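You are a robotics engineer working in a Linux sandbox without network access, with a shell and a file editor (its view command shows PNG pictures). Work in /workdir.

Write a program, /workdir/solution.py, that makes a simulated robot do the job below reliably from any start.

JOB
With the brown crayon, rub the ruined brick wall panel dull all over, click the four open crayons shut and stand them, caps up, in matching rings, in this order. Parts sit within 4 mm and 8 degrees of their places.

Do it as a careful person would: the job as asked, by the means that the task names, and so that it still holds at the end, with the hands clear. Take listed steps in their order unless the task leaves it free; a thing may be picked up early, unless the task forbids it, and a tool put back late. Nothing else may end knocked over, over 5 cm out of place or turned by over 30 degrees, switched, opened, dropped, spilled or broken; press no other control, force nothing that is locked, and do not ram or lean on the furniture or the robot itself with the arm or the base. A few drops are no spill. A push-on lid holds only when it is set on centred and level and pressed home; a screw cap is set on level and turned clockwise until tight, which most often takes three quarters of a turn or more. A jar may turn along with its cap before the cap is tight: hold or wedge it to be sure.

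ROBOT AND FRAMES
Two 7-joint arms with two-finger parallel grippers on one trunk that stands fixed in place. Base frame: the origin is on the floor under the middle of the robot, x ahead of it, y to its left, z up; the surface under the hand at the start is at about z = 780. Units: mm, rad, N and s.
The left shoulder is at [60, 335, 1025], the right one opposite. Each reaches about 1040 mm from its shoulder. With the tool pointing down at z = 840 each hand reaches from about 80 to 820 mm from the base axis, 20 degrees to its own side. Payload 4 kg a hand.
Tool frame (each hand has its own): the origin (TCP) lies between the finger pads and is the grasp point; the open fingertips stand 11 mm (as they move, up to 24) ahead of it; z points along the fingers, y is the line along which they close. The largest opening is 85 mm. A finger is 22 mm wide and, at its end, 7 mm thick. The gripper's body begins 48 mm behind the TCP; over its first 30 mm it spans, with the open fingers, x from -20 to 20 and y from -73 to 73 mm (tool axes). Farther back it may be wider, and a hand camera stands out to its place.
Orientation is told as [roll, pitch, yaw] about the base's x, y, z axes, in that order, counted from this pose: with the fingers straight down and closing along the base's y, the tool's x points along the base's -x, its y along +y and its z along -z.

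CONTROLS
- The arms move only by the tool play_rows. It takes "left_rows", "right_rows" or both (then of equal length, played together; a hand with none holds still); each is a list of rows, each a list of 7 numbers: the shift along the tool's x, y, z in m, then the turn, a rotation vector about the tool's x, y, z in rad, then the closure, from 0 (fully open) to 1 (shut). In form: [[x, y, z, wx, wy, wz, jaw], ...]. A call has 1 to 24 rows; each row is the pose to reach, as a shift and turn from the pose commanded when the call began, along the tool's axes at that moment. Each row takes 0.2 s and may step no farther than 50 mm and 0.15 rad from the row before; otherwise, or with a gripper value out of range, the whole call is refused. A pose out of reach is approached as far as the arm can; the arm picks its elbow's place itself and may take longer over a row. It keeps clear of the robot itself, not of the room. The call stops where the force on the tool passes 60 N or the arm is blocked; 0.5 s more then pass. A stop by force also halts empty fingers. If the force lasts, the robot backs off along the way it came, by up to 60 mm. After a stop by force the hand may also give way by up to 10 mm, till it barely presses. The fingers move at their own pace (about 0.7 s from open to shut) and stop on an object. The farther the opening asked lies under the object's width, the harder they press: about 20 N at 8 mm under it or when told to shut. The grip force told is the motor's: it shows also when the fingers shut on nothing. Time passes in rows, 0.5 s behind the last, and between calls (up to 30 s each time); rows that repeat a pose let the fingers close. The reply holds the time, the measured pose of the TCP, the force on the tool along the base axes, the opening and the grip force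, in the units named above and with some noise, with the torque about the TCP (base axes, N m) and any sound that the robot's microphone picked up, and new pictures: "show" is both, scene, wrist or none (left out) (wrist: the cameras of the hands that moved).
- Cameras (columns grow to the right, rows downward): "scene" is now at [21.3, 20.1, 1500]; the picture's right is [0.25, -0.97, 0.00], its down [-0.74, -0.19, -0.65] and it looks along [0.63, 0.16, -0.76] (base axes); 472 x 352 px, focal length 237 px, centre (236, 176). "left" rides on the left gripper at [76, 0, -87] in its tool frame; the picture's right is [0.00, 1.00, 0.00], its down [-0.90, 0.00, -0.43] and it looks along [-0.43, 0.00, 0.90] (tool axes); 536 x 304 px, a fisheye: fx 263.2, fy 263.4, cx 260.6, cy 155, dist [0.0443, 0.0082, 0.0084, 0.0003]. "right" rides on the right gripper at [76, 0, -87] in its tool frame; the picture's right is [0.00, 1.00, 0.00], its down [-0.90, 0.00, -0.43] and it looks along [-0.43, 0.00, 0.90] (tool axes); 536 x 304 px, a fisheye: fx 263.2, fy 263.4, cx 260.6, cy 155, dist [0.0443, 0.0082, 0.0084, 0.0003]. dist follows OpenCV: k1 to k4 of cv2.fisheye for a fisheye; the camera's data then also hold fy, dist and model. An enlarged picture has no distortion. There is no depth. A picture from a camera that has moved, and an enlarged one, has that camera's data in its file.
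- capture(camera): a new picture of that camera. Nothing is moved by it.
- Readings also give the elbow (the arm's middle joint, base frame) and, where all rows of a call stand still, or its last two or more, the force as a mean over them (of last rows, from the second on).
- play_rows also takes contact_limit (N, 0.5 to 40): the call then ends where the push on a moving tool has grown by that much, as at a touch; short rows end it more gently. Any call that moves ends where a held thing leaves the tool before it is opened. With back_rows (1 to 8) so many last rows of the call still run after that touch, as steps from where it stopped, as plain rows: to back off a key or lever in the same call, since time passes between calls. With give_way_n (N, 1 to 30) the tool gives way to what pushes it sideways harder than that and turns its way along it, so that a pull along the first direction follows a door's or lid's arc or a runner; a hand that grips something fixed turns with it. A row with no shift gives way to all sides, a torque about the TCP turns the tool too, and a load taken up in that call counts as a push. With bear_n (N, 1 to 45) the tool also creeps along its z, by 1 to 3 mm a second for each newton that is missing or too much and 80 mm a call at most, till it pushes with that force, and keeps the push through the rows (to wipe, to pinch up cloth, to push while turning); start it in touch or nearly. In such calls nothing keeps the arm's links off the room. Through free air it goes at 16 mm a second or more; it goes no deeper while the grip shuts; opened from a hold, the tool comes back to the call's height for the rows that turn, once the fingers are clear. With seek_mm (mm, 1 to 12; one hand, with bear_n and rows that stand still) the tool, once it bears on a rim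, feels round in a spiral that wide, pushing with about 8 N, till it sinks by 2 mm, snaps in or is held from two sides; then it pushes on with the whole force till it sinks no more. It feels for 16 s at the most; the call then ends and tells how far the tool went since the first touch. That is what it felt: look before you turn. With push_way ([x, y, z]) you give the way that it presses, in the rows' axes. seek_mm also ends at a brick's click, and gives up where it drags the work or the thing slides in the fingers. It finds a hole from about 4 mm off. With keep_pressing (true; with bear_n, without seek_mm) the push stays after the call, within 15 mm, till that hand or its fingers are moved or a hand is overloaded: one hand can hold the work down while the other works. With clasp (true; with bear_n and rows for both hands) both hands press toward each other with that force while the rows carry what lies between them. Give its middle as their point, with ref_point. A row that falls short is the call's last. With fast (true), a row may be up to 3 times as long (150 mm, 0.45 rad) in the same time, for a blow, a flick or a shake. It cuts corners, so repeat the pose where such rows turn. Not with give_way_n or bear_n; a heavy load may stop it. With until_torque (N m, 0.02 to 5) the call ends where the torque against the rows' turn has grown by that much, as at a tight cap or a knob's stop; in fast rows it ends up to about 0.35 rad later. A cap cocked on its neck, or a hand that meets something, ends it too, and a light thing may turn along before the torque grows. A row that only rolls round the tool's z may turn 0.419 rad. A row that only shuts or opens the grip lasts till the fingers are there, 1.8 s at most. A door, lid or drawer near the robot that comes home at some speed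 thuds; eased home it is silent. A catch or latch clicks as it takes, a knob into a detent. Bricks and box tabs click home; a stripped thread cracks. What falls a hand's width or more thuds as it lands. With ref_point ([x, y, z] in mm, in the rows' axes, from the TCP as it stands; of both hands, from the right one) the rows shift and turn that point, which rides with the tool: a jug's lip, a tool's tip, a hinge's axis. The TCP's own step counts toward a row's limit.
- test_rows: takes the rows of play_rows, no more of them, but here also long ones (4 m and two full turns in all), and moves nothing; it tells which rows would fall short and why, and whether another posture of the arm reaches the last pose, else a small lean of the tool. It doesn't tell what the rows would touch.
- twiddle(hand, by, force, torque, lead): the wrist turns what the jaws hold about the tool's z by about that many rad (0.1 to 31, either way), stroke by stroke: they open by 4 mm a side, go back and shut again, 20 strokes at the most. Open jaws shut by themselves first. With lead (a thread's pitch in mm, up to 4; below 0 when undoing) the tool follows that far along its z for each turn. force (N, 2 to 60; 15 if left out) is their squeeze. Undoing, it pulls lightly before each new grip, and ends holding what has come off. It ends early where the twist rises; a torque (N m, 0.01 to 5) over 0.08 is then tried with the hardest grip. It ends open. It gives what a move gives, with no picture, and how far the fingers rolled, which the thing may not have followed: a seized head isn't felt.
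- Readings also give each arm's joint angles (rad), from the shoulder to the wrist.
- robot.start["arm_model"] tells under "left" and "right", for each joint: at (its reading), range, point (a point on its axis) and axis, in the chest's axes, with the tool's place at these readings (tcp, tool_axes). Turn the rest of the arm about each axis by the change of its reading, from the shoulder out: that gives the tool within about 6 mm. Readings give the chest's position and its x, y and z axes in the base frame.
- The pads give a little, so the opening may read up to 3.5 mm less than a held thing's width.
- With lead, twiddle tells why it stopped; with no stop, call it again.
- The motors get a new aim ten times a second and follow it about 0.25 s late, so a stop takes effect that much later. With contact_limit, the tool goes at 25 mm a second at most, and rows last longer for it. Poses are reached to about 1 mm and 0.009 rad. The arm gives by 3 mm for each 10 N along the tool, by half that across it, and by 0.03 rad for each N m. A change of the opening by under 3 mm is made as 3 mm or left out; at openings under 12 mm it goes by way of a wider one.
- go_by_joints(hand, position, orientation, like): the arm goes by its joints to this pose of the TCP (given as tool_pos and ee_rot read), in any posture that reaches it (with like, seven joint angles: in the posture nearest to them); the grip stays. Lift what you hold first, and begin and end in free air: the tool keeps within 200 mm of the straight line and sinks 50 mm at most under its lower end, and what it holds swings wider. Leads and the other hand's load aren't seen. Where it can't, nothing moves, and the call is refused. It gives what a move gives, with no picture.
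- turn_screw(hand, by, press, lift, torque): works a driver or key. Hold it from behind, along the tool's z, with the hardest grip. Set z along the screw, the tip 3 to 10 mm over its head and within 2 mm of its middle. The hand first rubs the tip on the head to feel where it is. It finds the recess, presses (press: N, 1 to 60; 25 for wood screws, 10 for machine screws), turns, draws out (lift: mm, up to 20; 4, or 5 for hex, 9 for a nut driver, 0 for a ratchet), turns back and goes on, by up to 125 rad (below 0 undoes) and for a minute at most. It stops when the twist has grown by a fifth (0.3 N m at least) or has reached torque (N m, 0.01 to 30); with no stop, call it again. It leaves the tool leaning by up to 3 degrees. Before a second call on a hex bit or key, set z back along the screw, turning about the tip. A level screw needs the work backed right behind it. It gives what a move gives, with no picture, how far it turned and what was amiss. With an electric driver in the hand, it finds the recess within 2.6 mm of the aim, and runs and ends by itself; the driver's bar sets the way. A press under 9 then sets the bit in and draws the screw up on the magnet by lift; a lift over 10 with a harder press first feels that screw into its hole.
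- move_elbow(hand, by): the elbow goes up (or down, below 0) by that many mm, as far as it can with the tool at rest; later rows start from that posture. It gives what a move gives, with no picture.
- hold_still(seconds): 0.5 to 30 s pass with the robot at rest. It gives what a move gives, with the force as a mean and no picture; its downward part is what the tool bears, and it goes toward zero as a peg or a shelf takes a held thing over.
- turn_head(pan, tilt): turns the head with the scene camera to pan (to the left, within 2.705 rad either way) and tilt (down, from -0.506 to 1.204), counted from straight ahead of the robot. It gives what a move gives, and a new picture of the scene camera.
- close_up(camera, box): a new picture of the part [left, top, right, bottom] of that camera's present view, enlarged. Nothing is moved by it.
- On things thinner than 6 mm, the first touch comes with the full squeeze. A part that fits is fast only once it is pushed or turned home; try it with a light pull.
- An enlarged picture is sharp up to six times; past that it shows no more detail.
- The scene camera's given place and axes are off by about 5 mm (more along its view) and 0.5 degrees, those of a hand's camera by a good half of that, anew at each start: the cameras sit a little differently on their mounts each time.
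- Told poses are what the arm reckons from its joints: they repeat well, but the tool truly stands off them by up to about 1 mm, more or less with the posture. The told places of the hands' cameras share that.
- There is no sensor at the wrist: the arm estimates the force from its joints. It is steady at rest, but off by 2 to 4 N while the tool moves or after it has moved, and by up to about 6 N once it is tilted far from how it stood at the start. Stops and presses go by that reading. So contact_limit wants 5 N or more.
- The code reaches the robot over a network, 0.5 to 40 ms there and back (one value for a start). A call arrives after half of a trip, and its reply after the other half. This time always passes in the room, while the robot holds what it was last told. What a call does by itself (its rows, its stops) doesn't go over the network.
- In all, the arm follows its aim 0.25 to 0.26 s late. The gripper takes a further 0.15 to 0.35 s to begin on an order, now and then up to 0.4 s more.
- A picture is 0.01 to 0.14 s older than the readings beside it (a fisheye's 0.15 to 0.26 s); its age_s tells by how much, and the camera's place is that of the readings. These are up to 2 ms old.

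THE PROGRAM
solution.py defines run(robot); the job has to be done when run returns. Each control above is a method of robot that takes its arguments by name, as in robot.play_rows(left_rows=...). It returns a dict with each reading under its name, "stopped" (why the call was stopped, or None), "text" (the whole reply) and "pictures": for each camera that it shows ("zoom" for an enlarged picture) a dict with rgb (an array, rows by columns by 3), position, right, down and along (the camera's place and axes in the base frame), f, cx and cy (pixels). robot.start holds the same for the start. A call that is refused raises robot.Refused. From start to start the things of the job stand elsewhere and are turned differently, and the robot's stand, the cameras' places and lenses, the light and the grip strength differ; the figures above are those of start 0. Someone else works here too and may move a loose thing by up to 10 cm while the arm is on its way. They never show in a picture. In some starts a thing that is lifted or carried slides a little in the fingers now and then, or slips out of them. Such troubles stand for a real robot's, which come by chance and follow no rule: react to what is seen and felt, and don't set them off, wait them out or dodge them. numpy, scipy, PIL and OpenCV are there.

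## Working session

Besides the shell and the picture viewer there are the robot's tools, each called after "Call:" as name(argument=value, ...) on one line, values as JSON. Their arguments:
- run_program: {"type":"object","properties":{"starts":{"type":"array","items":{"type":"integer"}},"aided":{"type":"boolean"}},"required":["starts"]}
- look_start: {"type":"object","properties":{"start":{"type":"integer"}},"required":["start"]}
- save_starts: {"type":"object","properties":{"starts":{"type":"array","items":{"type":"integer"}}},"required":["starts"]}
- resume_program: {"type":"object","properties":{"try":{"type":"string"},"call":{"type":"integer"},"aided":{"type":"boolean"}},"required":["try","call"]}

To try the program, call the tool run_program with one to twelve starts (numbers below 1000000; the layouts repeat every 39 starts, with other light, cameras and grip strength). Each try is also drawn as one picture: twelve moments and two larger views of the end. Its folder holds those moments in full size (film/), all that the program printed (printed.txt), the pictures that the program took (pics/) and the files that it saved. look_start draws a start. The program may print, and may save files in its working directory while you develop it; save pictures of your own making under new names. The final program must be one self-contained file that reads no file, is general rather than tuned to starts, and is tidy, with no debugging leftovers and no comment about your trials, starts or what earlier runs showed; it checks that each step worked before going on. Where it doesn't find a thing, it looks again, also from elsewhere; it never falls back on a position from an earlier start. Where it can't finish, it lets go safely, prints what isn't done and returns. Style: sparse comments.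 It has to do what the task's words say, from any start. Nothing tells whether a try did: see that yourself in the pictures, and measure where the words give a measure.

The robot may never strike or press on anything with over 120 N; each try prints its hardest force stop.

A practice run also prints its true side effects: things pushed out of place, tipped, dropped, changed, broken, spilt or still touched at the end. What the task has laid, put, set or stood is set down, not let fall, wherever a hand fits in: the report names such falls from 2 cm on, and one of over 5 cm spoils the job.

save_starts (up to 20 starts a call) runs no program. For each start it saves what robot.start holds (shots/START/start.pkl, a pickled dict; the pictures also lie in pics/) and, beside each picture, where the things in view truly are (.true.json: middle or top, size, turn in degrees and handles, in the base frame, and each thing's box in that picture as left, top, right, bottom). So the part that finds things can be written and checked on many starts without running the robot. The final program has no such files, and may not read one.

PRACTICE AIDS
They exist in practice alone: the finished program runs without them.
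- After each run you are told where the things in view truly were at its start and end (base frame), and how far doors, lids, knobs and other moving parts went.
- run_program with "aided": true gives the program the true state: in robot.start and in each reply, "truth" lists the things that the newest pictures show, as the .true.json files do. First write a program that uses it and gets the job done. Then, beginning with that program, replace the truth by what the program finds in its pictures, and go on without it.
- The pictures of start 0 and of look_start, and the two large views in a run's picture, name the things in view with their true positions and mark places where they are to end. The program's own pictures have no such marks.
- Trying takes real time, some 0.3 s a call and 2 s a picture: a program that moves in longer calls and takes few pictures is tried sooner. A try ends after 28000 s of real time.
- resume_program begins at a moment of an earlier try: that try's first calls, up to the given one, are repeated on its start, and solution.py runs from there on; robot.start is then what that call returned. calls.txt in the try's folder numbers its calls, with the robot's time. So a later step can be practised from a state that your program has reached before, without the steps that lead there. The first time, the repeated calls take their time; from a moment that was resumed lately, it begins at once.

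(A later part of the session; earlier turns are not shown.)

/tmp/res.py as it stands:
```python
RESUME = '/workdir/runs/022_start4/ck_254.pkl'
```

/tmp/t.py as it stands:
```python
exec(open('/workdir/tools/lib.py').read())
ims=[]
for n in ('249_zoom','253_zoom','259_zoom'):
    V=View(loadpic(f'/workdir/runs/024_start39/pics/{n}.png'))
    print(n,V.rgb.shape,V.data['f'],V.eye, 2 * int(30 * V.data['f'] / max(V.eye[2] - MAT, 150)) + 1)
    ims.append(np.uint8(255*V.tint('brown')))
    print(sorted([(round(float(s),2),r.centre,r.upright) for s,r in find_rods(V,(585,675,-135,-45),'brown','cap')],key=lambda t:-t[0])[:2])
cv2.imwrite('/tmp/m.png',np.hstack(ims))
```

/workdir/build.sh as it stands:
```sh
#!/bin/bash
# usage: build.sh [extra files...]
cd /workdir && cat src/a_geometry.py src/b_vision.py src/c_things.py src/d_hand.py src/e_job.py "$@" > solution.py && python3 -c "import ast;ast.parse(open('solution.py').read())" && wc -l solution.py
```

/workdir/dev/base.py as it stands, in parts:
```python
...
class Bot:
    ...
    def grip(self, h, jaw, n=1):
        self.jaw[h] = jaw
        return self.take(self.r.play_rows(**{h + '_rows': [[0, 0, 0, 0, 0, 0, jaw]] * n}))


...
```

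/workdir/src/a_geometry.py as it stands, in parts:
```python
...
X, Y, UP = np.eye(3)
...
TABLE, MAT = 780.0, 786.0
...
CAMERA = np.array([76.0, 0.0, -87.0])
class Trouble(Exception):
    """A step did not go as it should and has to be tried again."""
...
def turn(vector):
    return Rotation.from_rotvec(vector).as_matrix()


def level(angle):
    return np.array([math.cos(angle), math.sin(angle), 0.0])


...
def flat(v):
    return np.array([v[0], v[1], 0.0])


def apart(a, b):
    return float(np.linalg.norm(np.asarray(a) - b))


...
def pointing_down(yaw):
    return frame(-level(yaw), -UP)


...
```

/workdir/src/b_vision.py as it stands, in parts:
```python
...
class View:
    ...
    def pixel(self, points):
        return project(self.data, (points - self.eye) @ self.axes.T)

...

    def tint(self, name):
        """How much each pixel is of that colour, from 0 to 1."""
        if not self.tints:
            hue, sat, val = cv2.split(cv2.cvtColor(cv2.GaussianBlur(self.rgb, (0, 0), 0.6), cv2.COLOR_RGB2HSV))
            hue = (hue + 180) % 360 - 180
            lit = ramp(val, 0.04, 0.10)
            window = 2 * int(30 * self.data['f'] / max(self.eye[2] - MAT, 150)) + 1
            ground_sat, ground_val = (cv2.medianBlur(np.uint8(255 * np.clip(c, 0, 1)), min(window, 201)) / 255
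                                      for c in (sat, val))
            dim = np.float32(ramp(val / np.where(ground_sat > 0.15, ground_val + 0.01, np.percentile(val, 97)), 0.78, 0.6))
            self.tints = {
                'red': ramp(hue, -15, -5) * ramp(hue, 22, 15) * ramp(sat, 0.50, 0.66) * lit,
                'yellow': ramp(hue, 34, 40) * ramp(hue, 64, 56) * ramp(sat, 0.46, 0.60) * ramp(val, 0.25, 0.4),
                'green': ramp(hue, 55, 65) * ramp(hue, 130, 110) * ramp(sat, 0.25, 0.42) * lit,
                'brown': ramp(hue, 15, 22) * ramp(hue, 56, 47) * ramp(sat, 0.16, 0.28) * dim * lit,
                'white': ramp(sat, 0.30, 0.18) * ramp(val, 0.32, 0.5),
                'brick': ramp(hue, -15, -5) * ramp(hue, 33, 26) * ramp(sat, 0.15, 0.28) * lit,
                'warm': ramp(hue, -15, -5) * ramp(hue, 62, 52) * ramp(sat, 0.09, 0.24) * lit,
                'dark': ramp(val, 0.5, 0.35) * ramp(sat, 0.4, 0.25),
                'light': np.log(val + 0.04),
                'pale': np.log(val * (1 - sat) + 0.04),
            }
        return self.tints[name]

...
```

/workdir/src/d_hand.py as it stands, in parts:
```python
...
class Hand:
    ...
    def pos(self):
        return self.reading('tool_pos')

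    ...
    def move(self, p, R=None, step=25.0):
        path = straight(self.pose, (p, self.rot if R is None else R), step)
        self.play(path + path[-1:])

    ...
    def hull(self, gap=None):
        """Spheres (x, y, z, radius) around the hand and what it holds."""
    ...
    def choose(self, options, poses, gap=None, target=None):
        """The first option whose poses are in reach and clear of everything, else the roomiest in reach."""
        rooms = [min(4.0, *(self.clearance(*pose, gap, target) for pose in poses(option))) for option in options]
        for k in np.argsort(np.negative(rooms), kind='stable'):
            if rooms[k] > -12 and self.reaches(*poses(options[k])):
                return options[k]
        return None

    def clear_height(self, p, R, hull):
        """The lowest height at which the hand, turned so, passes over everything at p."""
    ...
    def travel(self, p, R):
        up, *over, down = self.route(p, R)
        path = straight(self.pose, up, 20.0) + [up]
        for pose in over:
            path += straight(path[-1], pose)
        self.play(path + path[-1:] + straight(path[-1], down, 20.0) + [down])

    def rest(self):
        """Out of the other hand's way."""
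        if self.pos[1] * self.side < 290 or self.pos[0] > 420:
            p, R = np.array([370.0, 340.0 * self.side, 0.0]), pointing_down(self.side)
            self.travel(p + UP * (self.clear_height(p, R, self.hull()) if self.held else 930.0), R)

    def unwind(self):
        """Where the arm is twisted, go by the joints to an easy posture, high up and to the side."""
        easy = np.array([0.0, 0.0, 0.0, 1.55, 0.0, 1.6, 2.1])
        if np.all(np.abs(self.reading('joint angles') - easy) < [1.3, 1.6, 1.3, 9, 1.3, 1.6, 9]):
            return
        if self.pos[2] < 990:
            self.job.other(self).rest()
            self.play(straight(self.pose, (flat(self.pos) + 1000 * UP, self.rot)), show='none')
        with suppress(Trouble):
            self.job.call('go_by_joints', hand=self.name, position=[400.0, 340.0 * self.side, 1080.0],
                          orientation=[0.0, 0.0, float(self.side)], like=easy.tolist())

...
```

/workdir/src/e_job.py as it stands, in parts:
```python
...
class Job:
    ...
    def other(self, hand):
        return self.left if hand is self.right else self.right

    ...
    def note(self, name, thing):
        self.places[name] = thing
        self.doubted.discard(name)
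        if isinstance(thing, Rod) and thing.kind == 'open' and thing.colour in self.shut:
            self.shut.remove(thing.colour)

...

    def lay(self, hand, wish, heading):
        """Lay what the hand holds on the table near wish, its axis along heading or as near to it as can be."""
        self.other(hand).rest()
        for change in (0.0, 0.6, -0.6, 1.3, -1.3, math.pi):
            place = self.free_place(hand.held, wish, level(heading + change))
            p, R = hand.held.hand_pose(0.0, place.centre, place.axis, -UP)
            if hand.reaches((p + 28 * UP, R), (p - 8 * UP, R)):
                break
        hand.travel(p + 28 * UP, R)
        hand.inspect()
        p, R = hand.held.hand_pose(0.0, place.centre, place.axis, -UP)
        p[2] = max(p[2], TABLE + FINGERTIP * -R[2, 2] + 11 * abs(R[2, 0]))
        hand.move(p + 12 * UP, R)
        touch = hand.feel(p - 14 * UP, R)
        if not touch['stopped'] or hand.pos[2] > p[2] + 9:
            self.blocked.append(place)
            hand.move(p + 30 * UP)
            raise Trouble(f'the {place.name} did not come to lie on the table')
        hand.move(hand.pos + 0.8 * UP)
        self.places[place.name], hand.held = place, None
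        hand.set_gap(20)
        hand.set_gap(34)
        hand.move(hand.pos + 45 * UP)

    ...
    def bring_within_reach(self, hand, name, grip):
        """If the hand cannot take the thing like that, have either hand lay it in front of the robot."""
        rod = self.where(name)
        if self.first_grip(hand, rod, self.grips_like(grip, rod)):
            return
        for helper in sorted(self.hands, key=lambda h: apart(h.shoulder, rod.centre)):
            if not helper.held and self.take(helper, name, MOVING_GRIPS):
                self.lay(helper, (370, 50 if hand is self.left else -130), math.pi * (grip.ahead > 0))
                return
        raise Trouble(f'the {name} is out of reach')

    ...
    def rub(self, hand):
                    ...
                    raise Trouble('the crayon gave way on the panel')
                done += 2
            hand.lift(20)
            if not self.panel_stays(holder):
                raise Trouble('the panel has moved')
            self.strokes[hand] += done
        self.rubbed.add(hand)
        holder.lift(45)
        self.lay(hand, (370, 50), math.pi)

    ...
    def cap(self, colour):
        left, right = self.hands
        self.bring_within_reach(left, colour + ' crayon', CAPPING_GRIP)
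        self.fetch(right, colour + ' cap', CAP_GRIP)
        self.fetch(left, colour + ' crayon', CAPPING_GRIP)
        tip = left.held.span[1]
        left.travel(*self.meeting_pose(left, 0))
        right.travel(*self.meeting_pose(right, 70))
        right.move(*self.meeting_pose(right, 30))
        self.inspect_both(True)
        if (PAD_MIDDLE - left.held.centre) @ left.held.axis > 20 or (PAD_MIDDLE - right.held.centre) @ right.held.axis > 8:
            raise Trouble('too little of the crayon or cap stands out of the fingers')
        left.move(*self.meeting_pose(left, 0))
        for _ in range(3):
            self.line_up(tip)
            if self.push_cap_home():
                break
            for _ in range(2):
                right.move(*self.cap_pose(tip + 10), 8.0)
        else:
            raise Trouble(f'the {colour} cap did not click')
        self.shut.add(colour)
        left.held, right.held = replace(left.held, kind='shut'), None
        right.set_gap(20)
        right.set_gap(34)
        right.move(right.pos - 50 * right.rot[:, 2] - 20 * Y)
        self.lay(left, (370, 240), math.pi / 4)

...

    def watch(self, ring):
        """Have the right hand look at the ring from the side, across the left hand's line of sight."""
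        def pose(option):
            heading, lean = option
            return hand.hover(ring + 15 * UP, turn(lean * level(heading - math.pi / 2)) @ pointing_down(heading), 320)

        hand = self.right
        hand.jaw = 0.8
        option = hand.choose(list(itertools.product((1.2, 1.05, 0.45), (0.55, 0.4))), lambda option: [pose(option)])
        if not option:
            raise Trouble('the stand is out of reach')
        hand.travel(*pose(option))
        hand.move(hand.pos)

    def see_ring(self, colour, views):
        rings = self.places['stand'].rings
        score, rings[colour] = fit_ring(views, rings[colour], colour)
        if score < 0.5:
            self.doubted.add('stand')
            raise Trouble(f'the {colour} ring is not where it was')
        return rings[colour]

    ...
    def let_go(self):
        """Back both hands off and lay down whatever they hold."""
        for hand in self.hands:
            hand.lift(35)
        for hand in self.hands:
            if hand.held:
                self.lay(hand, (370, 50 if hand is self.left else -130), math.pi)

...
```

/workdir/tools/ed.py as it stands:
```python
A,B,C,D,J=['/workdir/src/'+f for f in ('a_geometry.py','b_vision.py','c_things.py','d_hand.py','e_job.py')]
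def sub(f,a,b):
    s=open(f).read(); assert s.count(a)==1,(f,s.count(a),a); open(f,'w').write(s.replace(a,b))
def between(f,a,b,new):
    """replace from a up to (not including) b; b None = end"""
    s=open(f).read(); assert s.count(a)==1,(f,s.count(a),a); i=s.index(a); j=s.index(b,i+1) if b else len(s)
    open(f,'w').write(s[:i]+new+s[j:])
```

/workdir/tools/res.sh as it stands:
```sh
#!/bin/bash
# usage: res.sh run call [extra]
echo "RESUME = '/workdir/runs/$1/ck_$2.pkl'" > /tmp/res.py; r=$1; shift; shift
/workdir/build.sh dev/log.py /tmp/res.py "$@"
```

View /tmp/m.png

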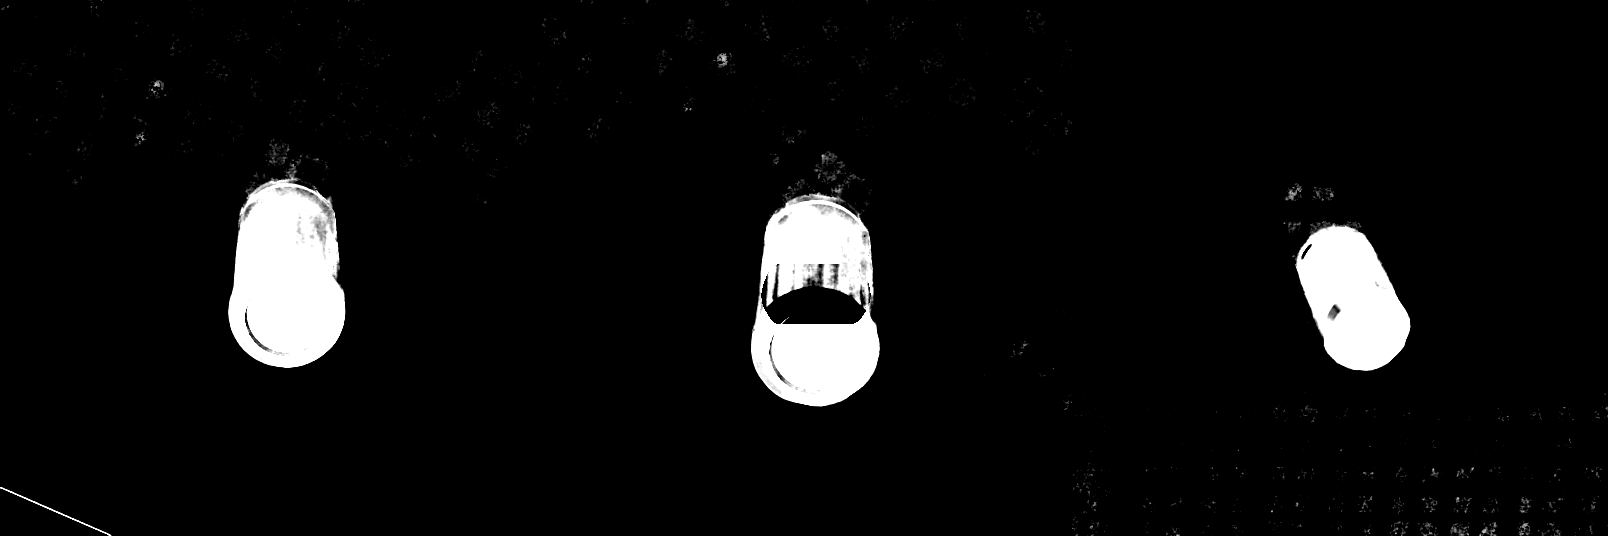

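View /tmp/pv.png

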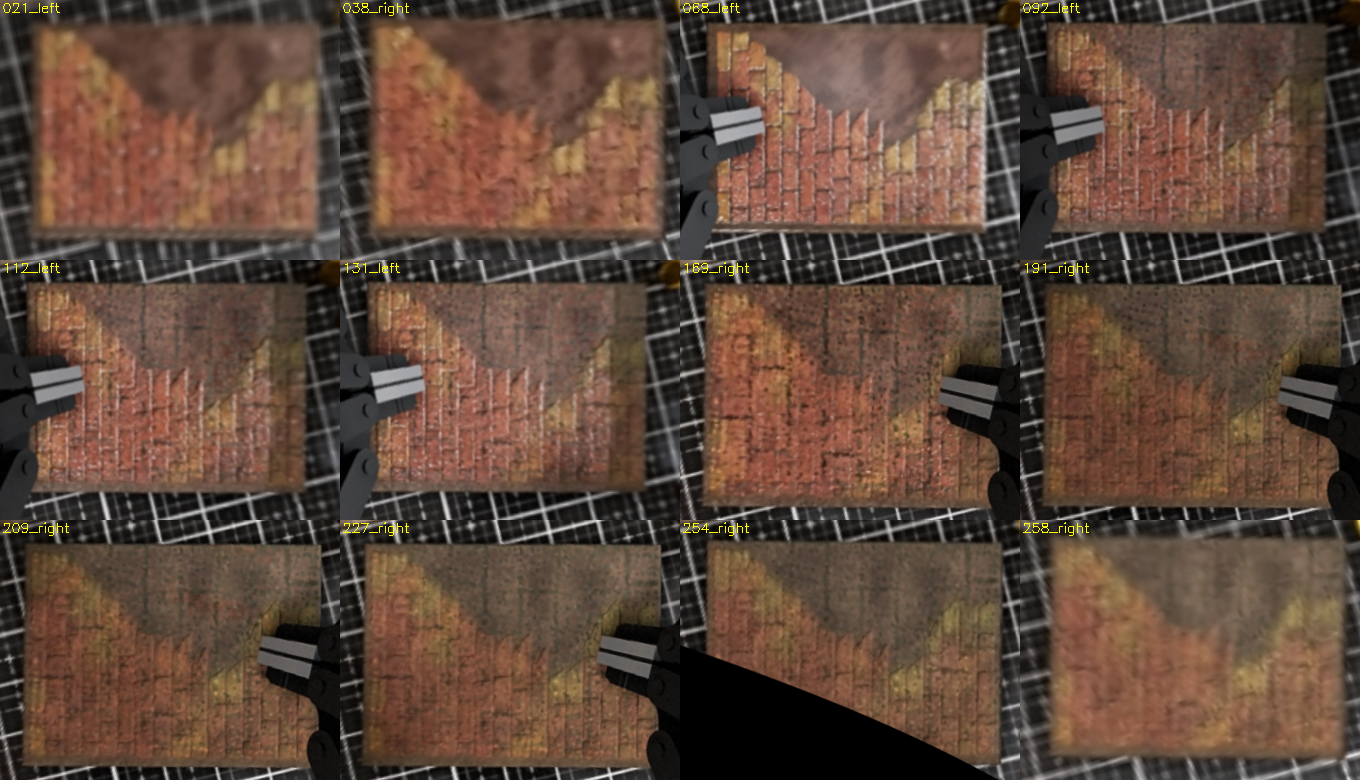

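```bash
cd /workdir && git commit -qam "before standing rework" ; cat > /tmp/e.py <<'E'
exec(open('/workdir/tools/ed.py').read())
between(B,"            window = 2 * int(30","            dim = ","""            ground_sat, ground_val = (self.surroundings(c) for c in (sat, val))
""")
sub(B,"    def tint(self, name):","""    def surroundings(self, image):
        \"\"\"The median over some 60 mm around each pixel.\"\"\"
        scale = min(1.0, 0.5 * max(self.eye[2] - MAT, 150) / self.data['f'])
        small = cv2.resize(np.uint8(255 * np.clip(image, 0, 1)), None, fx=scale, fy=scale, interpolation=cv2.INTER_AREA)
        return cv2.resize(cv2.medianBlur(small, 31), image.shape[::-1]) / 255

    def tint(self, name):""")
E
python3 /tmp/e.py; python3 /tmp/t.py; cat tools/ev4.py | head -50
```

```text
249_zoom (536, 536, 3) 1280.3 [601.6 -37.2 981.2] 393
[(0.84, array([628., -92., 806.]), np.True_), (0.6, array([628.5 , -92.67, 793.5 ]), np.False_)]
253_zoom (536, 536, 3) 1518.8 [582.2 -41.5 993.6] 439
[(0.89, array([629.  , -93.25, 806.  ]), np.True_), (0.62, array([632.4 , -96.29, 793.5 ]), np.False_)]
259_zoom (536, 536, 3) 1999.5 [ 513.2 -149.8 1157.3] 323
[(0.96, array([631.75, -92.5 , 806.  ]), np.True_), (0.65, array([636.73, -90.  , 793.5 ]), np.False_)]
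import sys,pickle,time
sys.path[:0]=['/workdir/tools','/workdir/dev']
exec(''.join(open('/workdir/src/'+f).read() for f in ('a_geometry.py','b_vision.py','c_things.py')))
from base import from_rpy
np.set_printoptions(precision=1,suppress=True,linewidth=170)
for s in (0,2,5,8,17,20,23,33):
    D=pickle.load(open(f'/workdir/runs/015_start{s}/data.pkl','rb'))
    sh={};T={};G={}
    for d in D:
        T.update({t['name']:t for t in d['truth']})
        if d['tag']=='survey': G[d['hand']]=white_gains(View(d['pic']))
    for d in D:
        R=from_rpy(d['rpy']);h=d['hand'];n=d['tag']
        if n=='fingers_zoom':
            sh[h],q=finger_shift(View(d['pic']),d['pos'],R,d['gap'])
        if h not in sh or (s==8 and h=='right'): continue
        v=View(d['pic'],R@sh[h],G[h]); t0=time.time(); out=[]
        todo=[]
        if n=='survey': todo=[(c,k,BENCH) for c in COLOURS for k in ('open','cap')]
        elif 'crayon' in n and 'stand' not in n:
            c=T[n]['centre']; todo=[(n.split()[0],'cap' if 'cap' in n else 'open',(c[0]-90,c[0]+90,c[1]-90,c[1]+90))]
        for c,k,A in todo:
            nm=c+' crayon'+(' cap' if k=='cap' else '')
            tc=np.array(T[nm]['centre'])
            if not v.sees(tc,10) or angle_between(v.eye-tc,UP)>0.8: continue
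            f=sorted(find_rods(v,A,c,k),key=lambda t:-t[0])
            good=[sc for sc,r in f if apart(r.centre,tc)<12]
            bad=[sc for sc,r in f if apart(r.centre,tc)>=12 and apart(r.centre[:2],np.array(T['crayon stand']['centre'])[:2])>55]
            out.append(f"{c[0]}{k[0]} {max(good,default=-1):.2f}/{max(bad,default=-1):.2f}")
        if out: print(s,h[0],n[:6] if n=='survey' else '   ',' | '.join(out),round(time.time()-t0,1), end='\n' if n=='survey' else ' ')
    print()bash: git: command not found
```

```bash
cd /workdir && mkdir -p bak && cp -r src bak/src_0310 && cat > /tmp/e.py <<'E'
exec(open('/workdir/tools/ed.py').read())
sub(J,"""        self.doubted.discard(name)
        if isinstance""","""        self.doubted.discard(name)
        self.mistakes = [(other, point) for other, point in self.mistakes if other != name or apart(point, thing.centre) > 15]
        if isinstance""")
between(J,"    def watch(self, ring):","    def see_ring",'''    def watch(self, ring):
        """Have the right hand look at the ring from the side, across the left hand's line of sight."""
        def pose(option):
            heading, roll = option
            R = turn(roll * X) @ pointing_down(0.0)
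            return ring + 200 * UP - 245 * level(heading) - R @ CAMERA, R

        hand = self.right
        hand.jaw = 0.8
        option = hand.choose(list(itertools.product((1.3, 1.15), (0.45, 0.3))), lambda option: [pose(option)])
        if not option:
            raise Trouble('the stand is out of reach')
        hand.travel(*pose(option))
        hand.move(hand.pos)

''')
between(D,"    def rest(self):","    def unwind",'''    def rest(self):
        """Out of the other hand's way; near it, the hand first goes aside and only then turns."""
        if self.pos[1] * self.side > 290 and self.pos[0] < 420:
            return
        if apart(self.pos, self.job.other(self).pos) < 220:
            p = self.pos + 100 * self.side * Y
            self.travel(flat(p) + max(p[2], self.clear_height(p, self.rot, self.hull())) * UP, self.rot)
        p, R = np.array([370.0, 340.0 * self.side, 0.0]), pointing_down(self.side)
        self.travel(p + UP * (self.clear_height(p, R, self.hull()) if self.held else 930.0), R)

''')
sub(J,'''    def lay(self, hand, wish, heading):
        """Lay what the hand holds on the table near wish, its axis along heading or as near to it as can be."""
        self.other(hand).rest()
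''','''    def lay(self, hand, taker):
        """Lay what the hand holds on the table, at a place and heading that suit the hand that takes it next."""
        wish, heading = (370, 50 if taker is self.left else -130), math.pi
        if hand.held.kind == 'shut':
            wish, heading = (370, 240 if hand is self.left else 50), math.pi / 4
        self.other(hand).rest()
''')
sub(J,"self.lay(helper, (370, 50 if hand is self.left else -130), math.pi * (grip.ahead > 0))","self.lay(helper, hand)")
sub(J,"self.lay(hand, (370, 50), math.pi)","self.lay(hand, self.left)")
sub(J,"self.lay(left, (370, 240), math.pi / 4)","self.lay(left, left)")
sub(J,"self.lay(hand, (370, 50 if hand is self.left else -130), math.pi)","self.lay(hand, hand)")
E
python3 /tmp/e.py; grep -n "def let_go" -A9 src/e_job.py; tools/res.sh 024_start41 541
```

```text
559:    def let_go(self):
560-        """Back both hands off and lay down whatever they hold."""
561-        for hand in self.hands:
562-            hand.lift(35)
563-        for hand in self.hands:
564-            if hand.held:
565-                self.lay(hand, hand)
566-
567-    def to_do(self):
568-        """The steps that are left, in their order; the far rings are filled first."""
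1639 solution.py
```

Call:
resume_program(try="024_start41", call=541, aided=true)

```text
start 41: the program ran to its end; ended at 1227 s after 156 calls; force stops 0; side effects: none; picture: runs/025_start41/film.png
truly, at the start (base frame, mm): brown crayon middle [579.0, -204.0, 794.0], turned -128.0 degrees; ruined brick wall panel middle [713.0, -145.0, 790.0], turned -104.0 degrees; crayon stand middle [710.0, 95.0, 810.0], turned -90.0 degrees; red crayon middle [605.0, 65.0, 794.0], turned 0.0 degrees; green crayon middle [550.0, 65.0, 794.0], turned 0.0 degrees; yellow crayon middle [825.0, -270.0, 794.0], turned 0.0 degrees; red crayon cap middle [680.0, -10.0, 794.0], turned 90.0 degrees; brown crayon cap middle [680.0, -290.0, 806.0], turned -90.0 degrees; green crayon cap middle [565.0, -60.0, 794.0], turned 90.0 degrees; yellow crayon cap middle [750.0, -260.0, 794.0], turned 90.0 degrees; green crayon twist knob middle [550.0, 117.0, 794.0], turned to 630.0 degrees (shut 0.0, open 1260.0); green crayon stick middle [550.0, 26.0, 794.0], slid to 14.0 (shut 0.0, open 28.0); red crayon twist knob middle [605.0, 117.0, 794.0], turned to 630.0 degrees (shut 0.0, open 1260.0); red crayon stick middle [605.0, 26.0, 794.0], slid to 14.0 (shut 0.0, open 28.0); brown crayon twist knob middle [547.0, -244.0, 794.0], turned to 1260.0 degrees (shut 0.0, open 1260.0); wet paste panel middle [570.0, -425.0, 782.0], turned -96.0 degrees
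truly, at the end (base frame, mm): brown crayon middle [685.0, 70.0, 856.0], turned 9.0 degrees; ruined brick wall panel middle [713.0, -145.0, 790.0], turned -104.0 degrees; crayon stand middle [710.0, 95.0, 810.0], turned -90.0 degrees; red crayon middle [685.0, 120.0, 856.0], turned 94.0 degrees; green crayon middle [735.0, 120.0, 856.0], turned 94.0 degrees; yellow crayon middle [735.0, 71.0, 856.0], turned 92.0 degrees; red crayon cap middle [685.0, 120.0, 911.0], turned -107.0 degrees; brown crayon cap middle [685.0, 70.0, 911.0], turned 50.0 degrees; green crayon cap middle [735.0, 120.0, 911.0], turned -107.0 degrees; yellow crayon cap middle [735.0, 71.0, 911.0], turned -107.0 degrees; wet paste panel middle [570.0, -425.0, 782.0], turned -96.0 degrees; blank grey board middle [565.0, 380.0, 781.0], turned -93.0 degrees; glazed brick panel middle [575.0, 230.0, 782.0], turned -85.0 degrees; paste spreader middle [575.0, 500.0, 784.0], turned -12.0 degrees; blank grey board middle [655.0, 385.0, 781.0], turned -86.0 degrees; red crayon stick middle [685.0, 120.0, 895.0], slid to 14.0 (shut 0.0, open 28.0)
truly, parts that move: green crayon twist knob turns from 0 (shut) to 1260 (open) degrees: 630 at the start, 630 to 630 on the way, 630 at the end; green crayon stick slides from 0 (shut) to 28 (open) mm: 14 at the start, 14 to 14 on the way, 14 at the end; red crayon twist knob turns from 0 (shut) to 1260 (open) degrees: 630 at the start, 630 to 630 on the way, 630 at the end; red crayon stick slides from 0 (shut) to 28 (open) mm: 14 at the start, 14 to 14 on the way, 14 at the end; brown crayon twist knob turns from 0 (shut) to 1260 (open) degrees: 1260 at the start, 1138.5 to 1260 on the way, 1138.5 at the end; brown crayon stick slides from 0 (shut) to 28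 (open) mm: 28 at the start, 25.3 to 28 on the way, 25.3 at the end; white crayon twist knob turns from 0 (shut) to 1260 (open) degrees: 630 at the start, 630 to 630 on the way, 630 at the end; yellow crayon twist knob turns from 0 (shut) to 1260 (open) degrees: 630 at the start, 630 to 630 on the way, 630 at the end
tand_up red
[621 1110s] look left red crayon True sc 0.84 [382.4 181.7 787.5] 46 err [-0.2  0.2 -0.9] axerr [-0.1  0.1 -0.1]
[626 1118s]   feel left True short [-0.4 -0.5  7.6] z 804.5 F [-2.2 -2.8 -0.1] [-1.2 -2.4  1.5] 
[629 1121s] took left red crayon roll 0.0 gap 14.4 23.7 [ 3.1  0.  28.3] [-7.1 -0.  -7.1] q [-0.3  0.9 -0.3  1.7 -0.3  1.2  2.5]
[633 1127s]   q [-0.3  0.9 -0.3  1.7 -0.3  1.2  2.5] [-0.   1.  -0.7  0.8  0.2  1.3  2.8]
   ring red n1 sc 1.00 [687.8 123. ] d [1.3 3.1] err [2.8 3. ]
   ring red n2 sc 0.93 [686.9 119.6] d [-0.9 -3.4] err [ 1.9 -0.4]
[638 1133s]    held red crayon n2 sc 0.70 prior-true [ 1.2  0.3 -0.7  0.1  0.4] fit-true [ 0.7 -1.9 -0.7  0.4  0.4] 
   ring red n2 sc 0.89 [687.  119.9] d [0.1 0.4] err [ 2.  -0.1]
[643 1138s]    held red crayon n2 sc 0.65 prior-true [ 0.5 -2.5  0.  -0.  -0.2] fit-true [ 0.9 -1.6 -1.8  0.3 -1.2] 
   ring red n2 sc 0.87 [686.9 119.8] d [-0.1 -0.1] err [ 1.9 -0.2]
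[648 1141s]    held red crayon n2 sc 0.70 prior-true [ 0.6 -0.5 -2.5  0.8 -0.9] fit-true [ 0.3 -0.7 -1.8  0.8 -0.7] 
[652 1148s]   feel left True short [ 0.3 -0.  12.9] z 878.7 F [-0.5  0.2 -0.6] [-0.3 -1.5  1.7] 
   standing red 0.89 err [ 2.1 -0.2 -0. ] axerr [-0.1 -0.1 -0. ]
[657 1153s] == stand_up brown
[665 1173s] look left brown crayon True sc 0.79 [367.4  51.7 787.5] -180 err [-0.7 -0.7 -1.5] axerr [-0.  -0.2  0. ]
[669 1181s]   feel left True short [ 0.1 -0.2  7.6] z 804.5 F [ 0.2  0.6 -0.9] [ 0.4 -1.1  0.1] 
[672 1184s] took left brown crayon roll 0.0 gap 14.4 23.8 [ 3.6  0.  28.7] [-7.1 -0.  -7.1] q [ 1.1  0.7 -0.4  2.4  1.7  1.  -3. ]
[676 1190s]   q [ 1.1  0.7 -0.4  2.4  1.7  1.  -3. ] [-0.1  1.  -0.8  0.8  0.2  1.3  2.8]
   ring brown n1 sc 1.00 [687.8  72.8] d [1.1 2.9] err [2.8 2.8]
   ring brown n2 sc 1.00 [687.   69.8] d [-0.8 -2.9] err [ 2.  -0.2]
[681 1199s]    held brown crayon n2 sc 0.92 prior-true [ 0.8  0.7 -0.2 -0.1  0.3] fit-true [ 0.8 -1.5 -0.8 -0.1 -0.3] 25.3
   ring brown n2 sc 0.93 [687.   69.9] d [0. 0.] err [ 2.  -0.1]
[685 1203s]    held brown crayon n2 sc 0.89 prior-true [ 1.1 -1.3 -0.3 -0.2 -0.5] fit-true [ 1.5 -1.6 -0.3 -0.4 -0.2] 25.3
[688 1208s]   feel left True short [ 0.   0.2 14.1] z 879.5 F [-0.9 -0.2  1. ] [-0.2 -3.   1.3] 
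   standing brown 0.88 err [2.  0.2 1.2] axerr [ 0.2 -0.1 -0. ]
[697 1227s] joints left [ 0.4  0.5 -0.4  1.7  1.2  0.8  1.4] -> [-0.2  0.1 -0.2  1.7  0.   1.4  2.1]
Done.
[697 1227s] END ['right', 'left'] {'green', 'brown', 'red', 'yellow'} {'green', 'brown', 'red', 'yellow'}
```

View /workdir/runs/025_start41/film.png

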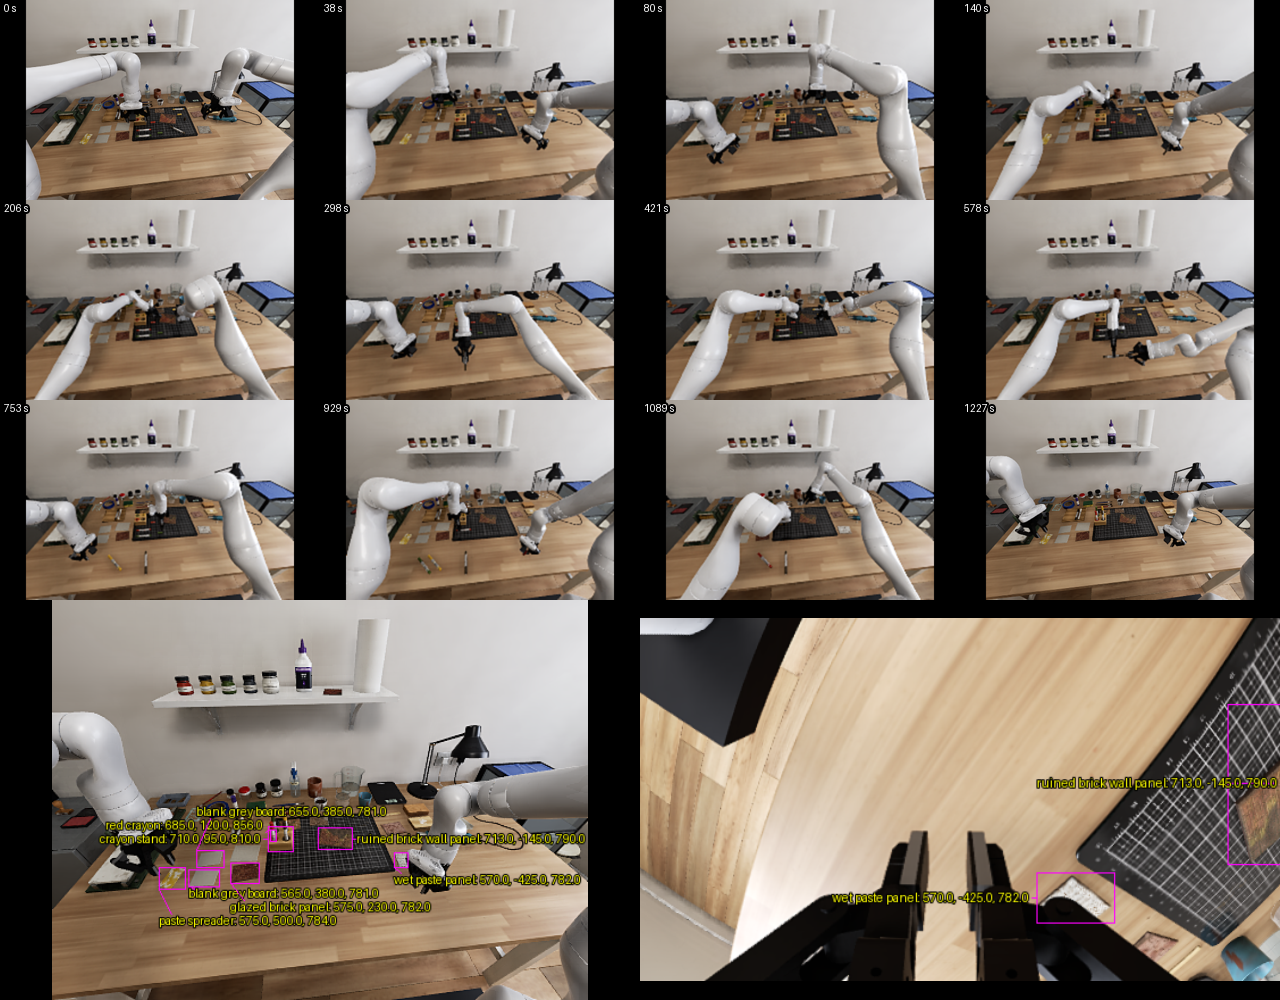

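```bash
cd /workdir; cut -c1-200 runs/025_start41/printed.txt | head -40; ls runs/025_start41/pics | tr '\n' ' '
```

```text
[541 989s] == stand_up green
[547 998s] look left green crayon True sc 0.72 [363.1 301.  787.5] 46 err [-0.2 -0.8 -0.9] axerr [0.2 0.7 0.2]
[551 1006s]   feel left True short [ 0.4 -0.2  7.6] z 804.5 F [-0.3 -2.4 -1.6] [-0.6 -2.8  0.6] 
[554 1010s] took left green crayon roll 0.0 gap 14.4 23.4 [ 2.8 -0.  28.7] [-7.  -0.  -7.1] q [-0.7  0.9 -0.6  1.7  0.   1.3  2.4]
[558 1016s]   q [-0.7  0.9 -0.6  1.7  0.   1.3  2.4] [ 0.1  1.2 -0.6  0.3  0.1  1.6  2.8]
   ring green n1 sc 1.00 [737.9 122.5] d [1.4 2.4] err [2.9 2.4]
   ring green n2 sc 0.96 [737.1 119.7] d [-0.8 -2.8] err [ 2.1 -0.4]
[563 1023s]    held green crayon n2 sc 0.82 prior-true [ 0.   0.8 -0.7 -0.2  0.5] fit-true [ 1.3 -1.7 -1.2 -0.3 -0.3] 
   ring green n2 sc 0.88 [737.1 119.4] d [-0.  -0.3] err [ 2.1 -0.6]
[568 1027s]    held green crayon n2 sc 0.83 prior-true [ 1.9 -1.6 -1.1  0.   0. ] fit-true [ 1.9 -1.1 -1.2 -0.   0. ] 
[571 1032s]   feel left True short [-0.3 -0.2 14.2] z 878.2 F [-0.9 -1.8 -0.5] [-1.5  0.   1.1] 
   standing green 0.94 err [ 1.8 -0.   1.2] axerr [ 0.1  0.1 -0. ]
[580 1051s] joints left [0.6 0.5 0.  1.7 1.  0.5 1.7] -> [-0.   0.1  0.   1.7 -0.   1.4  2.2]
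[580 1051s] == stand_up yellow
[585 1056s] look left yellow crayon True sc 0.82 [372.6 241.9 787.5] 46 err [-0.4  0.2 -1.1] axerr [-0.1  0.1 -0.1]
[589 1063s]   feel left True short [ 0.4 -0.2  7.2] z 804.1 F [-3.  -2.   0.3] [-3.2 -2.2  0.3] 
[592 1067s] took left yellow crayon roll 0.0 gap 14.4 23.6 [ 3.7  0.  29. ] [-7.1 -0.  -7.1] q [-0.3  0.8 -0.2  1.7 -0.3  1.3  2.7]
[596 1073s]   q [-0.3  0.8 -0.2  1.7 -0.3  1.3  2.7] [ 0.   1.2 -0.6  0.4  0.2  1.6  2.9]
   ring yellow n1 sc 0.95 [737.9  73. ] d [1.2 3. ] err [2.9 3. ]
   ring yellow n2 sc 0.91 [736.9  69.8] d [-1.  -3.2] err [ 1.9 -0.2]
[601 1079s]    held yellow crayon n2 sc 0.61 prior-true [ 1.5 -0.   0.3 -0.2  0.5] fit-true [ 0.8 -2.2  0.1 -0.4  0.2] 
   ring yellow n2 sc 0.86 [737.   69.9] d [0.1 0.2] err [ 2. -0.]
[606 1084s]    held yellow crayon n2 sc 0.65 prior-true [ 0.4 -1.4 -1.  -0.4 -0.1] fit-true [ 0.8 -1.8 -0.6 -0.6  0.1] 
[609 1089s]   feel left True short [ 0.7  0.3 13.2] z 879.5 F [ 0.7 -1.1 -0.3] [ 0.7 -2.   1.9] 
   standing yellow 0.91 err [ 2.4 -0.3  0.7] axerr [ 0.  -0.3 -0. ]
[614 1095s] == stand_up red
[621 1110s] look left red crayon True sc 0.84 [382.4 181.7 787.5] 46 err [-0.2  0.2 -0.9] axerr [-0.1  0.1 -0.1]
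[626 1118s]   feel left True short [-0.4 -0.5  7.6] z 804.5 F [-2.2 -2.8 -0.1] [-1.2 -2.4  1.5] 
[629 1121s] took left red crayon roll 0.0 gap 14.4 23.7 [ 3.1  0.  28.3] [-7.1 -0.  -7.1] q [-0.3  0.9 -0.3  1.7 -0.3  1.2  2.5]
[633 1127s]   q [-0.3  0.9 -0.3  1.7 -0.3  1.2  2.5] [-0.   1.  -0.7  0.8  0.2  1.3  2.8]
   ring red n1 sc 1.00 [687.8 123. ] d [1.3 3.1] err [2.8 3. ]
   ring red n2 sc 0.93 [686.9 119.6] d [-0.9 -3.4] err [ 1.9 -0.4]
[638 1133s]    held red crayon n2 sc 0.70 prior-true [ 1.2  0.3 -0.7  0.1  0.4] fit-true [ 0.7 -1.9 -0.7  0.4  0.4] 
   ring red n2 sc 0.89 [687.  119.9] d [0.1 0.4] err [ 2.  -0.1]
[643 1138s]    held red crayon n2 sc 0.65 prior-true [ 0.5 -2.5  0.  -0.  -0.2] fit-true [ 0.9 -1.6 -1.8  0.3 -1.2] 
   ring red n2 sc 0.87 [686.9 119.8] d [-0.1 -0.1] err [ 1.9 -0.2]
[648 1141s]    held red crayon n2 sc 0.70 prior-true [ 0.6 -0.5 -2.5  0.8 -0.9] fit-true [ 0.3 -0.7 -1.8  0.8 -0.7] 
[652 1148s]   feel left True short [ 0.3 -0.  12.9] z 878.7 F [-0.5  0.2 -0.6] [-0.3 -1.5  1.7] 
   standing red 0.89 err [ 2.1 -0.2 -0. ] axerr [-0.1 -0.1 -0. ]
[657 1153s] == stand_up brown
602_zoom.json 602_zoom.png 614_zoom.json 614_zoom.png 617_zoom.json 617_zoom.png 618_zoom.json 618_zoom.png 622_zoom.json 622_zoom.png 623_zoom.json 623_zoom.png 632_zoom.json 632_zoom.png 641_zoom.json 641_zoom.png 653_zoom.json 653_zoom.png 656_zoom.json 656_zoom.png 657_zoom.json 657_zoom.png 661_zoom.json 661_zoom.png 662_zoom.json 662_zoom.png 671_zoom.json 671_zoom.png 678_zoom.json 678_zoom.png 691_zoom.json 691_zoom.png 694_zoom.json 694_zoom.png 695_zoom.json 695_zoom.png 699_zoom.json 699_zoom.png 700_zoom.json 700_zoom.png 704_zoom.json 704_zoom.png 705_zoom.json 705_zoom.png 715_zoom.json 715_zoom.png 723_zoom.json 723_zoom.png 735_zoom.json 735_zoom.png 738_zoom.json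 738_zoom.png 739_zoom.json 739_zoom.png 742_zoom.json 742_zoom.png 743_zoom.json 743_zoom.png 752_zoom.json 752_zoom.png 
```

```bash
cd /workdir && sed -n 62,125p runs/024_start45/printed.txt | cut -c1-230
```

```text
[199 443s] stays True [714.1 -45.7 793. ] 75.6 err [-0.9 -0.7]
[199 443s]   q [ 0.1  0.9 -0.4  1.5  1.4  0.1  2.1] [-0.4  1.1 -0.7  1.5 -0.4  0.3  1.5]
[200 443s]    held brown crayon n1 sc 0.87 prior-true [-1.7 -0.5  1.2  0.8  0.8] fit-true [-0.8 -1.3  1.4  2.3  0.2] 22.8
[202 446s]   feel left True short [ 0.2 -0.9 19.2] z 850.5 F [ 0.7 -0.7  1.1] [ 1.1 -0.7  1.1] 
[213 487s]   bear 850.5/5 850.5/4 850.5/4 850.4/3 850.2/4 850.1/5 850.3/4 850.4/4 850.3/4 850.2/2 850.0/5
[215 488s] stays True [713.8 -45.7 793. ] 75.4 err [-1.2 -0.7]
[216 489s] == lay left
[220 500s]    held brown crayon n1 sc 1.00 prior-true [-1.2  0.3  0.1  0.6  0.6] fit-true [-0.4 -1.   0.3  2.1 -0. ] 22.1
[222 503s]   feel left True short [ 0.1  0.2 14.9] z 805.1 F [ 1.2 -2.  -0.7] [ 0.1 -2.8 -0.1] 
[228 523s] joints left [ 0.7  0.8  0.5  1.1  2.6 -2.1 -0.3] -> [-0.   0.1  0.   1.7  0.   1.4  2.2]
[228 523s] == cap brown
[234 530s] look right brown cap True sc 0.90 [ 681.5 -192.   806. ] UP err [-2.5  0.1 -0. ] tilt 0/0 yaw -90.0
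[239 538s]   feel right False short [ 0.  -0.5 -0.5] z 824.5 F [-0.2 -0.3  0.3] [-0.8 -0.6 -0.1] 
[241 541s] took right brown cap roll 0.0 gap 15.0 40.5 [ 5.2  0.  20.3] [6.3 0.  7.7] q [ 0.5  0.9 -0.1  1.3  0.9  1.1  1.1]
[247 552s] look left brown crayon True sc 0.93 [370.   50.3 787.5] 180 err [-1.   1.3 -0.5] axerr [-0.  -0.2  0. ]
[251 559s]   feel left True short [ 0.3 -0.3  7.6] z 803.6 F [ 0.5 -1.5  1.2] [-0.1 -1.3  1.3] 
[254 563s] took left brown crayon roll 0.0 gap 13.9 40.7 [-7.5  0.  17.4] [10.  0. -0.] q [ 0.5  0.6 -0.3  1.9  0.3  0.7  2.2]
[259 574s]    held brown crayon n2 sc 0.74 prior-true [-0.2 -0.8 -0.7 -0.  -0.3] fit-true [ 0.5 -1.1 -0.2  0.9 -0.4] 22.1
[259 574s]    held brown cap n2 sc 0.99 prior-true [ 1.8  3.1  0.5  0.3 -0.1] fit-true [0.1 3.3 0.1 2.3 0.4] 22.1
[265 579s]    held brown crayon n2 sc 0.76 prior-true [ 0.5 -1.3  0.3  1.1 -0.3] fit-true [ 0.6 -1.5  0.2  1.  -0.2] 22.1
[265 579s]    held brown cap n2 sc 0.70 prior-true [ 1.   2.6 -0.   1.8 -0.7] fit-true [ 0.9  2.2  0.4  2.  -1.7] 22.1
[268 582s]    held brown crayon n2 sc 0.74 prior-true [-0.3 -1.5  0.3  1.  -0.2] fit-true [-0.4 -0.7  0.3  0.3 -0.3] 22.1
[268 582s]    held brown cap n2 sc 0.68 prior-true [-0.2  2.9  0.2  2.4 -0.8] fit-true [-0.2  3.   0.2  2.2 -1.5] 22.1
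[271 585s]   q [ 0.5  1.1 -0.1  1.  -0.4  1.8  1.1] [-0.8  1.2 -1.2  2.5 -0.3 -0.3  2.2]
[272 586s]   feel right True short [  0.4 -16.5  -0.4] z 842.4 F [ 2.4 -1.6  1.5] [ 1.6 -2.3  1.8] mouth 64.2 FL [ 0.3 -1.9 -2. ]
[279 591s]    held brown crayon n2 sc 0.78 prior-true [-0.2 -0.4  0.4  0.3 -0.3] fit-true [ 0.6 -0.3  0.3 -0.2 -0.2] 22.1
[279 591s]    held brown cap n2 sc 0.70 prior-true [-0.   3.2 -0.3 -1.9  0.6] fit-true [-0.1  3.1 -0.7 -2.2  1.7] 22.1
[284 596s]    held brown crayon n2 sc 0.83 prior-true [ 0.7 -0.3  0.3 -0.2 -0.2] fit-true [ 0.5 -0.7  0.3  0.3 -0.2] 22.1
[284 596s]    held brown cap n2 sc 0.71 prior-true [ 0.9  2.8 -0.3 -0.1  0.1] fit-true [0.9 2.8 0.  0.4 0.1] 22.1
[287 599s]   q [ 0.5  1.1 -0.1  1.  -0.4  1.8  1.1] [-0.8  1.2 -1.1  2.5 -0.2 -0.3  2.2]
[288 601s]   feel right True short [  0.6 -16.1   0.1] z 842.9 F [ 1.4 -2.3  0.5] [-0.2 -3.2  2.2] mouth 63.7 FL [ 1.1 -3.  -2. ]
[295 606s]    held brown crayon n2 sc 0.72 prior-true [ 0.8 -0.8 -0.   0.3 -0.2] fit-true [ 2.6 -1.   0.   0.6 -0.1] 22.1
[295 606s]    held brown cap n2 sc 0.70 prior-true [ 1.1  2.9  0.  -1.8  0.7] fit-true [ 0.8  2.9  0.  -1.1  0.4] 22.1
[300 610s]    held brown crayon n2 sc 0.72 prior-true [ 2.6 -1.   0.   0.6 -0.1] fit-true [ 4.1 -1.1  0.1  0.7 -0.1] 22.1
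[300 610s]    held brown cap n2 sc 0.68 prior-true [ 0.4  3.   0.3  2.6 -1. ] fit-true [ 0.7  2.7  0.6  1.7 -1.9] 22.1
[303 613s]   q [ 0.5  1.1 -0.1  1.  -0.4  1.8  1.1] [-0.8  1.2 -1.1  2.5 -0.2 -0.3  2.2]
[304 615s]   feel right True short [  0.1 -12.3  -0.6] z 841.7 F [ 1.1 -1.5  0.8] [ 0.5 -2.3  0.6] mouth 60.5 FL [-0.1 -1.9 -1.7]
Trouble: the brown cap did not click.
[306 617s] == let_go 
[308 620s] == lay left
[312 629s]    held brown crayon n1 sc 0.98 prior-true [ 3.7 -0.3  1.4  0.5  0.2] fit-true [ 0.5 -1.2  1.   0.6  0.3] 22.1
[314 632s]   feel left True short [-0.1  0.3 15.7] z 805.4 F [ 0.3 -1.2 -0.4] [ 0.  -0.2  0.8] mouth 10.4 FL [ 0.  -0.2  0.8]
[318 636s] == lay right
[322 646s]    held brown cap n1 sc 0.87 prior-true [ 0.3  1.5  0.1 -2.  -0.1] fit-true [-0.1  1.5 -0.2 -2.1  1.5] 22.1
[324 649s]   feel right True short [ 0.5 -0.2 14.7] z 803.8 F [ 0.8 -0.2  1.6] [ 0.9 -0.8  2.8] 
[328 654s] == cap brown
[335 665s] look right brown cap True sc 0.81 [ 362.3 -125.9  787.5] 176 err [-1.3  1.1 -0.5] tilt 90/90 yaw -93.0
[339 671s]   feel right True short [-0.4 -0.2  8.2] z 804.2 F [ 1.7 -1.8  0.5] [-0.7 -1.5  1.3] 
[342 675s] took right brown cap roll 0.0 gap 15.0 41.3 [ 7.3  0.  17.9] [10.  0. -0.] q [ 0.1  0.6 -0.7  2.   0.6  0.7  1.9]
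[348 684s] look left brown crayon True sc 0.92 [371.   50.3 787.5] -180 err [-1.   1.3 -0.5] axerr [-0.   0.2  0. ]
[352 691s]   feel left True short [-0.7  0.1  7.7] z 803.7 F [-1.  -1.5  0.9] [ 0.  -0.7  0.7] 
[355 695s] took left brown crayon roll 0.0 gap 14.3 40.8 [-8.6 -0.  17. ] [10.  -0.   0.1] q [ 0.5  0.6 -0.4  1.9  0.3  0.7  2.1]
[360 704s]    held brown crayon n2 sc 1.00 prior-true [-0.5 -0.1 -0.2 -0.1  0.1] fit-true [ 0.9 -0.8  0.4  0.9  0.1] 22.1
[360 704s]    held brown cap n2 sc 0.75 prior-true [-0.8  2.6  0.6  1.7 -0.6] fit-true [-2.1  0.8  0.5  1.4 -0.5] 22.1
[364 708s]    held brown crayon n2 sc 0.99 prior-true [ 0.5 -1.1  0.4  1.   0.1] fit-true [ 0.1 -0.7  0.4  1.   0. ] 22.1
[364 708s]    held brown cap n2 sc 0.76 prior-true [-1.7  1.4  0.7 -1.8  0.7] fit-true [ 0.7 -0.   0.3 -0.5  0.4] 22.1
[367 711s]    held brown crayon n2 sc 1.00 prior-true [ 0.1 -0.8  0.3  1.   0. ] fit-true [ 0.6 -0.4  0.5 -0.2 -0.1] 22.1
[367 711s]    held brown cap n2 sc 0.73 prior-true [ 0.5 -0.7 -0.5 -0.9  0.3] fit-true [ 0.4 -0.6 -0.3 -0.3  0.8] 22.1
[371 713s]    held brown crayon n2 sc 1.00 prior-true [ 0.6 -0.3  0.5 -0.2 -0. ] fit-true [ 1.2 -1.   0.4 -0.1 -0.1] 22.1
[371 713s]    held brown cap n2 sc 0.77 prior-true [ 0.8 -0.9  0.2 -0.4  0.1] fit-true [ 1.  -0.9  0.4  0.2 -0.4] 22.1
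[374 717s]   q [ 0.5  1.1 -0.2  1.  -0.3  1.8  1. ] [1.1 0.4 0.3 2.3 0.5 0.2 0.3]
[375 718s]   feel right True short [  0.7 -11.   -0.3] z 849.4 F [-1.8  1.2  1. ] [-0.4 -1.8  0. ] mouth 56.9 FL [ 1.  -2.2 -2.7]
[382 724s]    held brown crayon n2 sc 1.00 prior-true [ 1.2 -1.   0.5 -0.1 -0.1] fit-true [ 0.5 -1.   0.3  0.9  0.2] 22.1
[382 724s]    held brown cap n2 sc 0.74 prior-true [ 0.8 -0.5  0.3  0.8 -0.3] fit-true [ 0.2 -0.4  0.4  1.3 -0.9] 22.1
```

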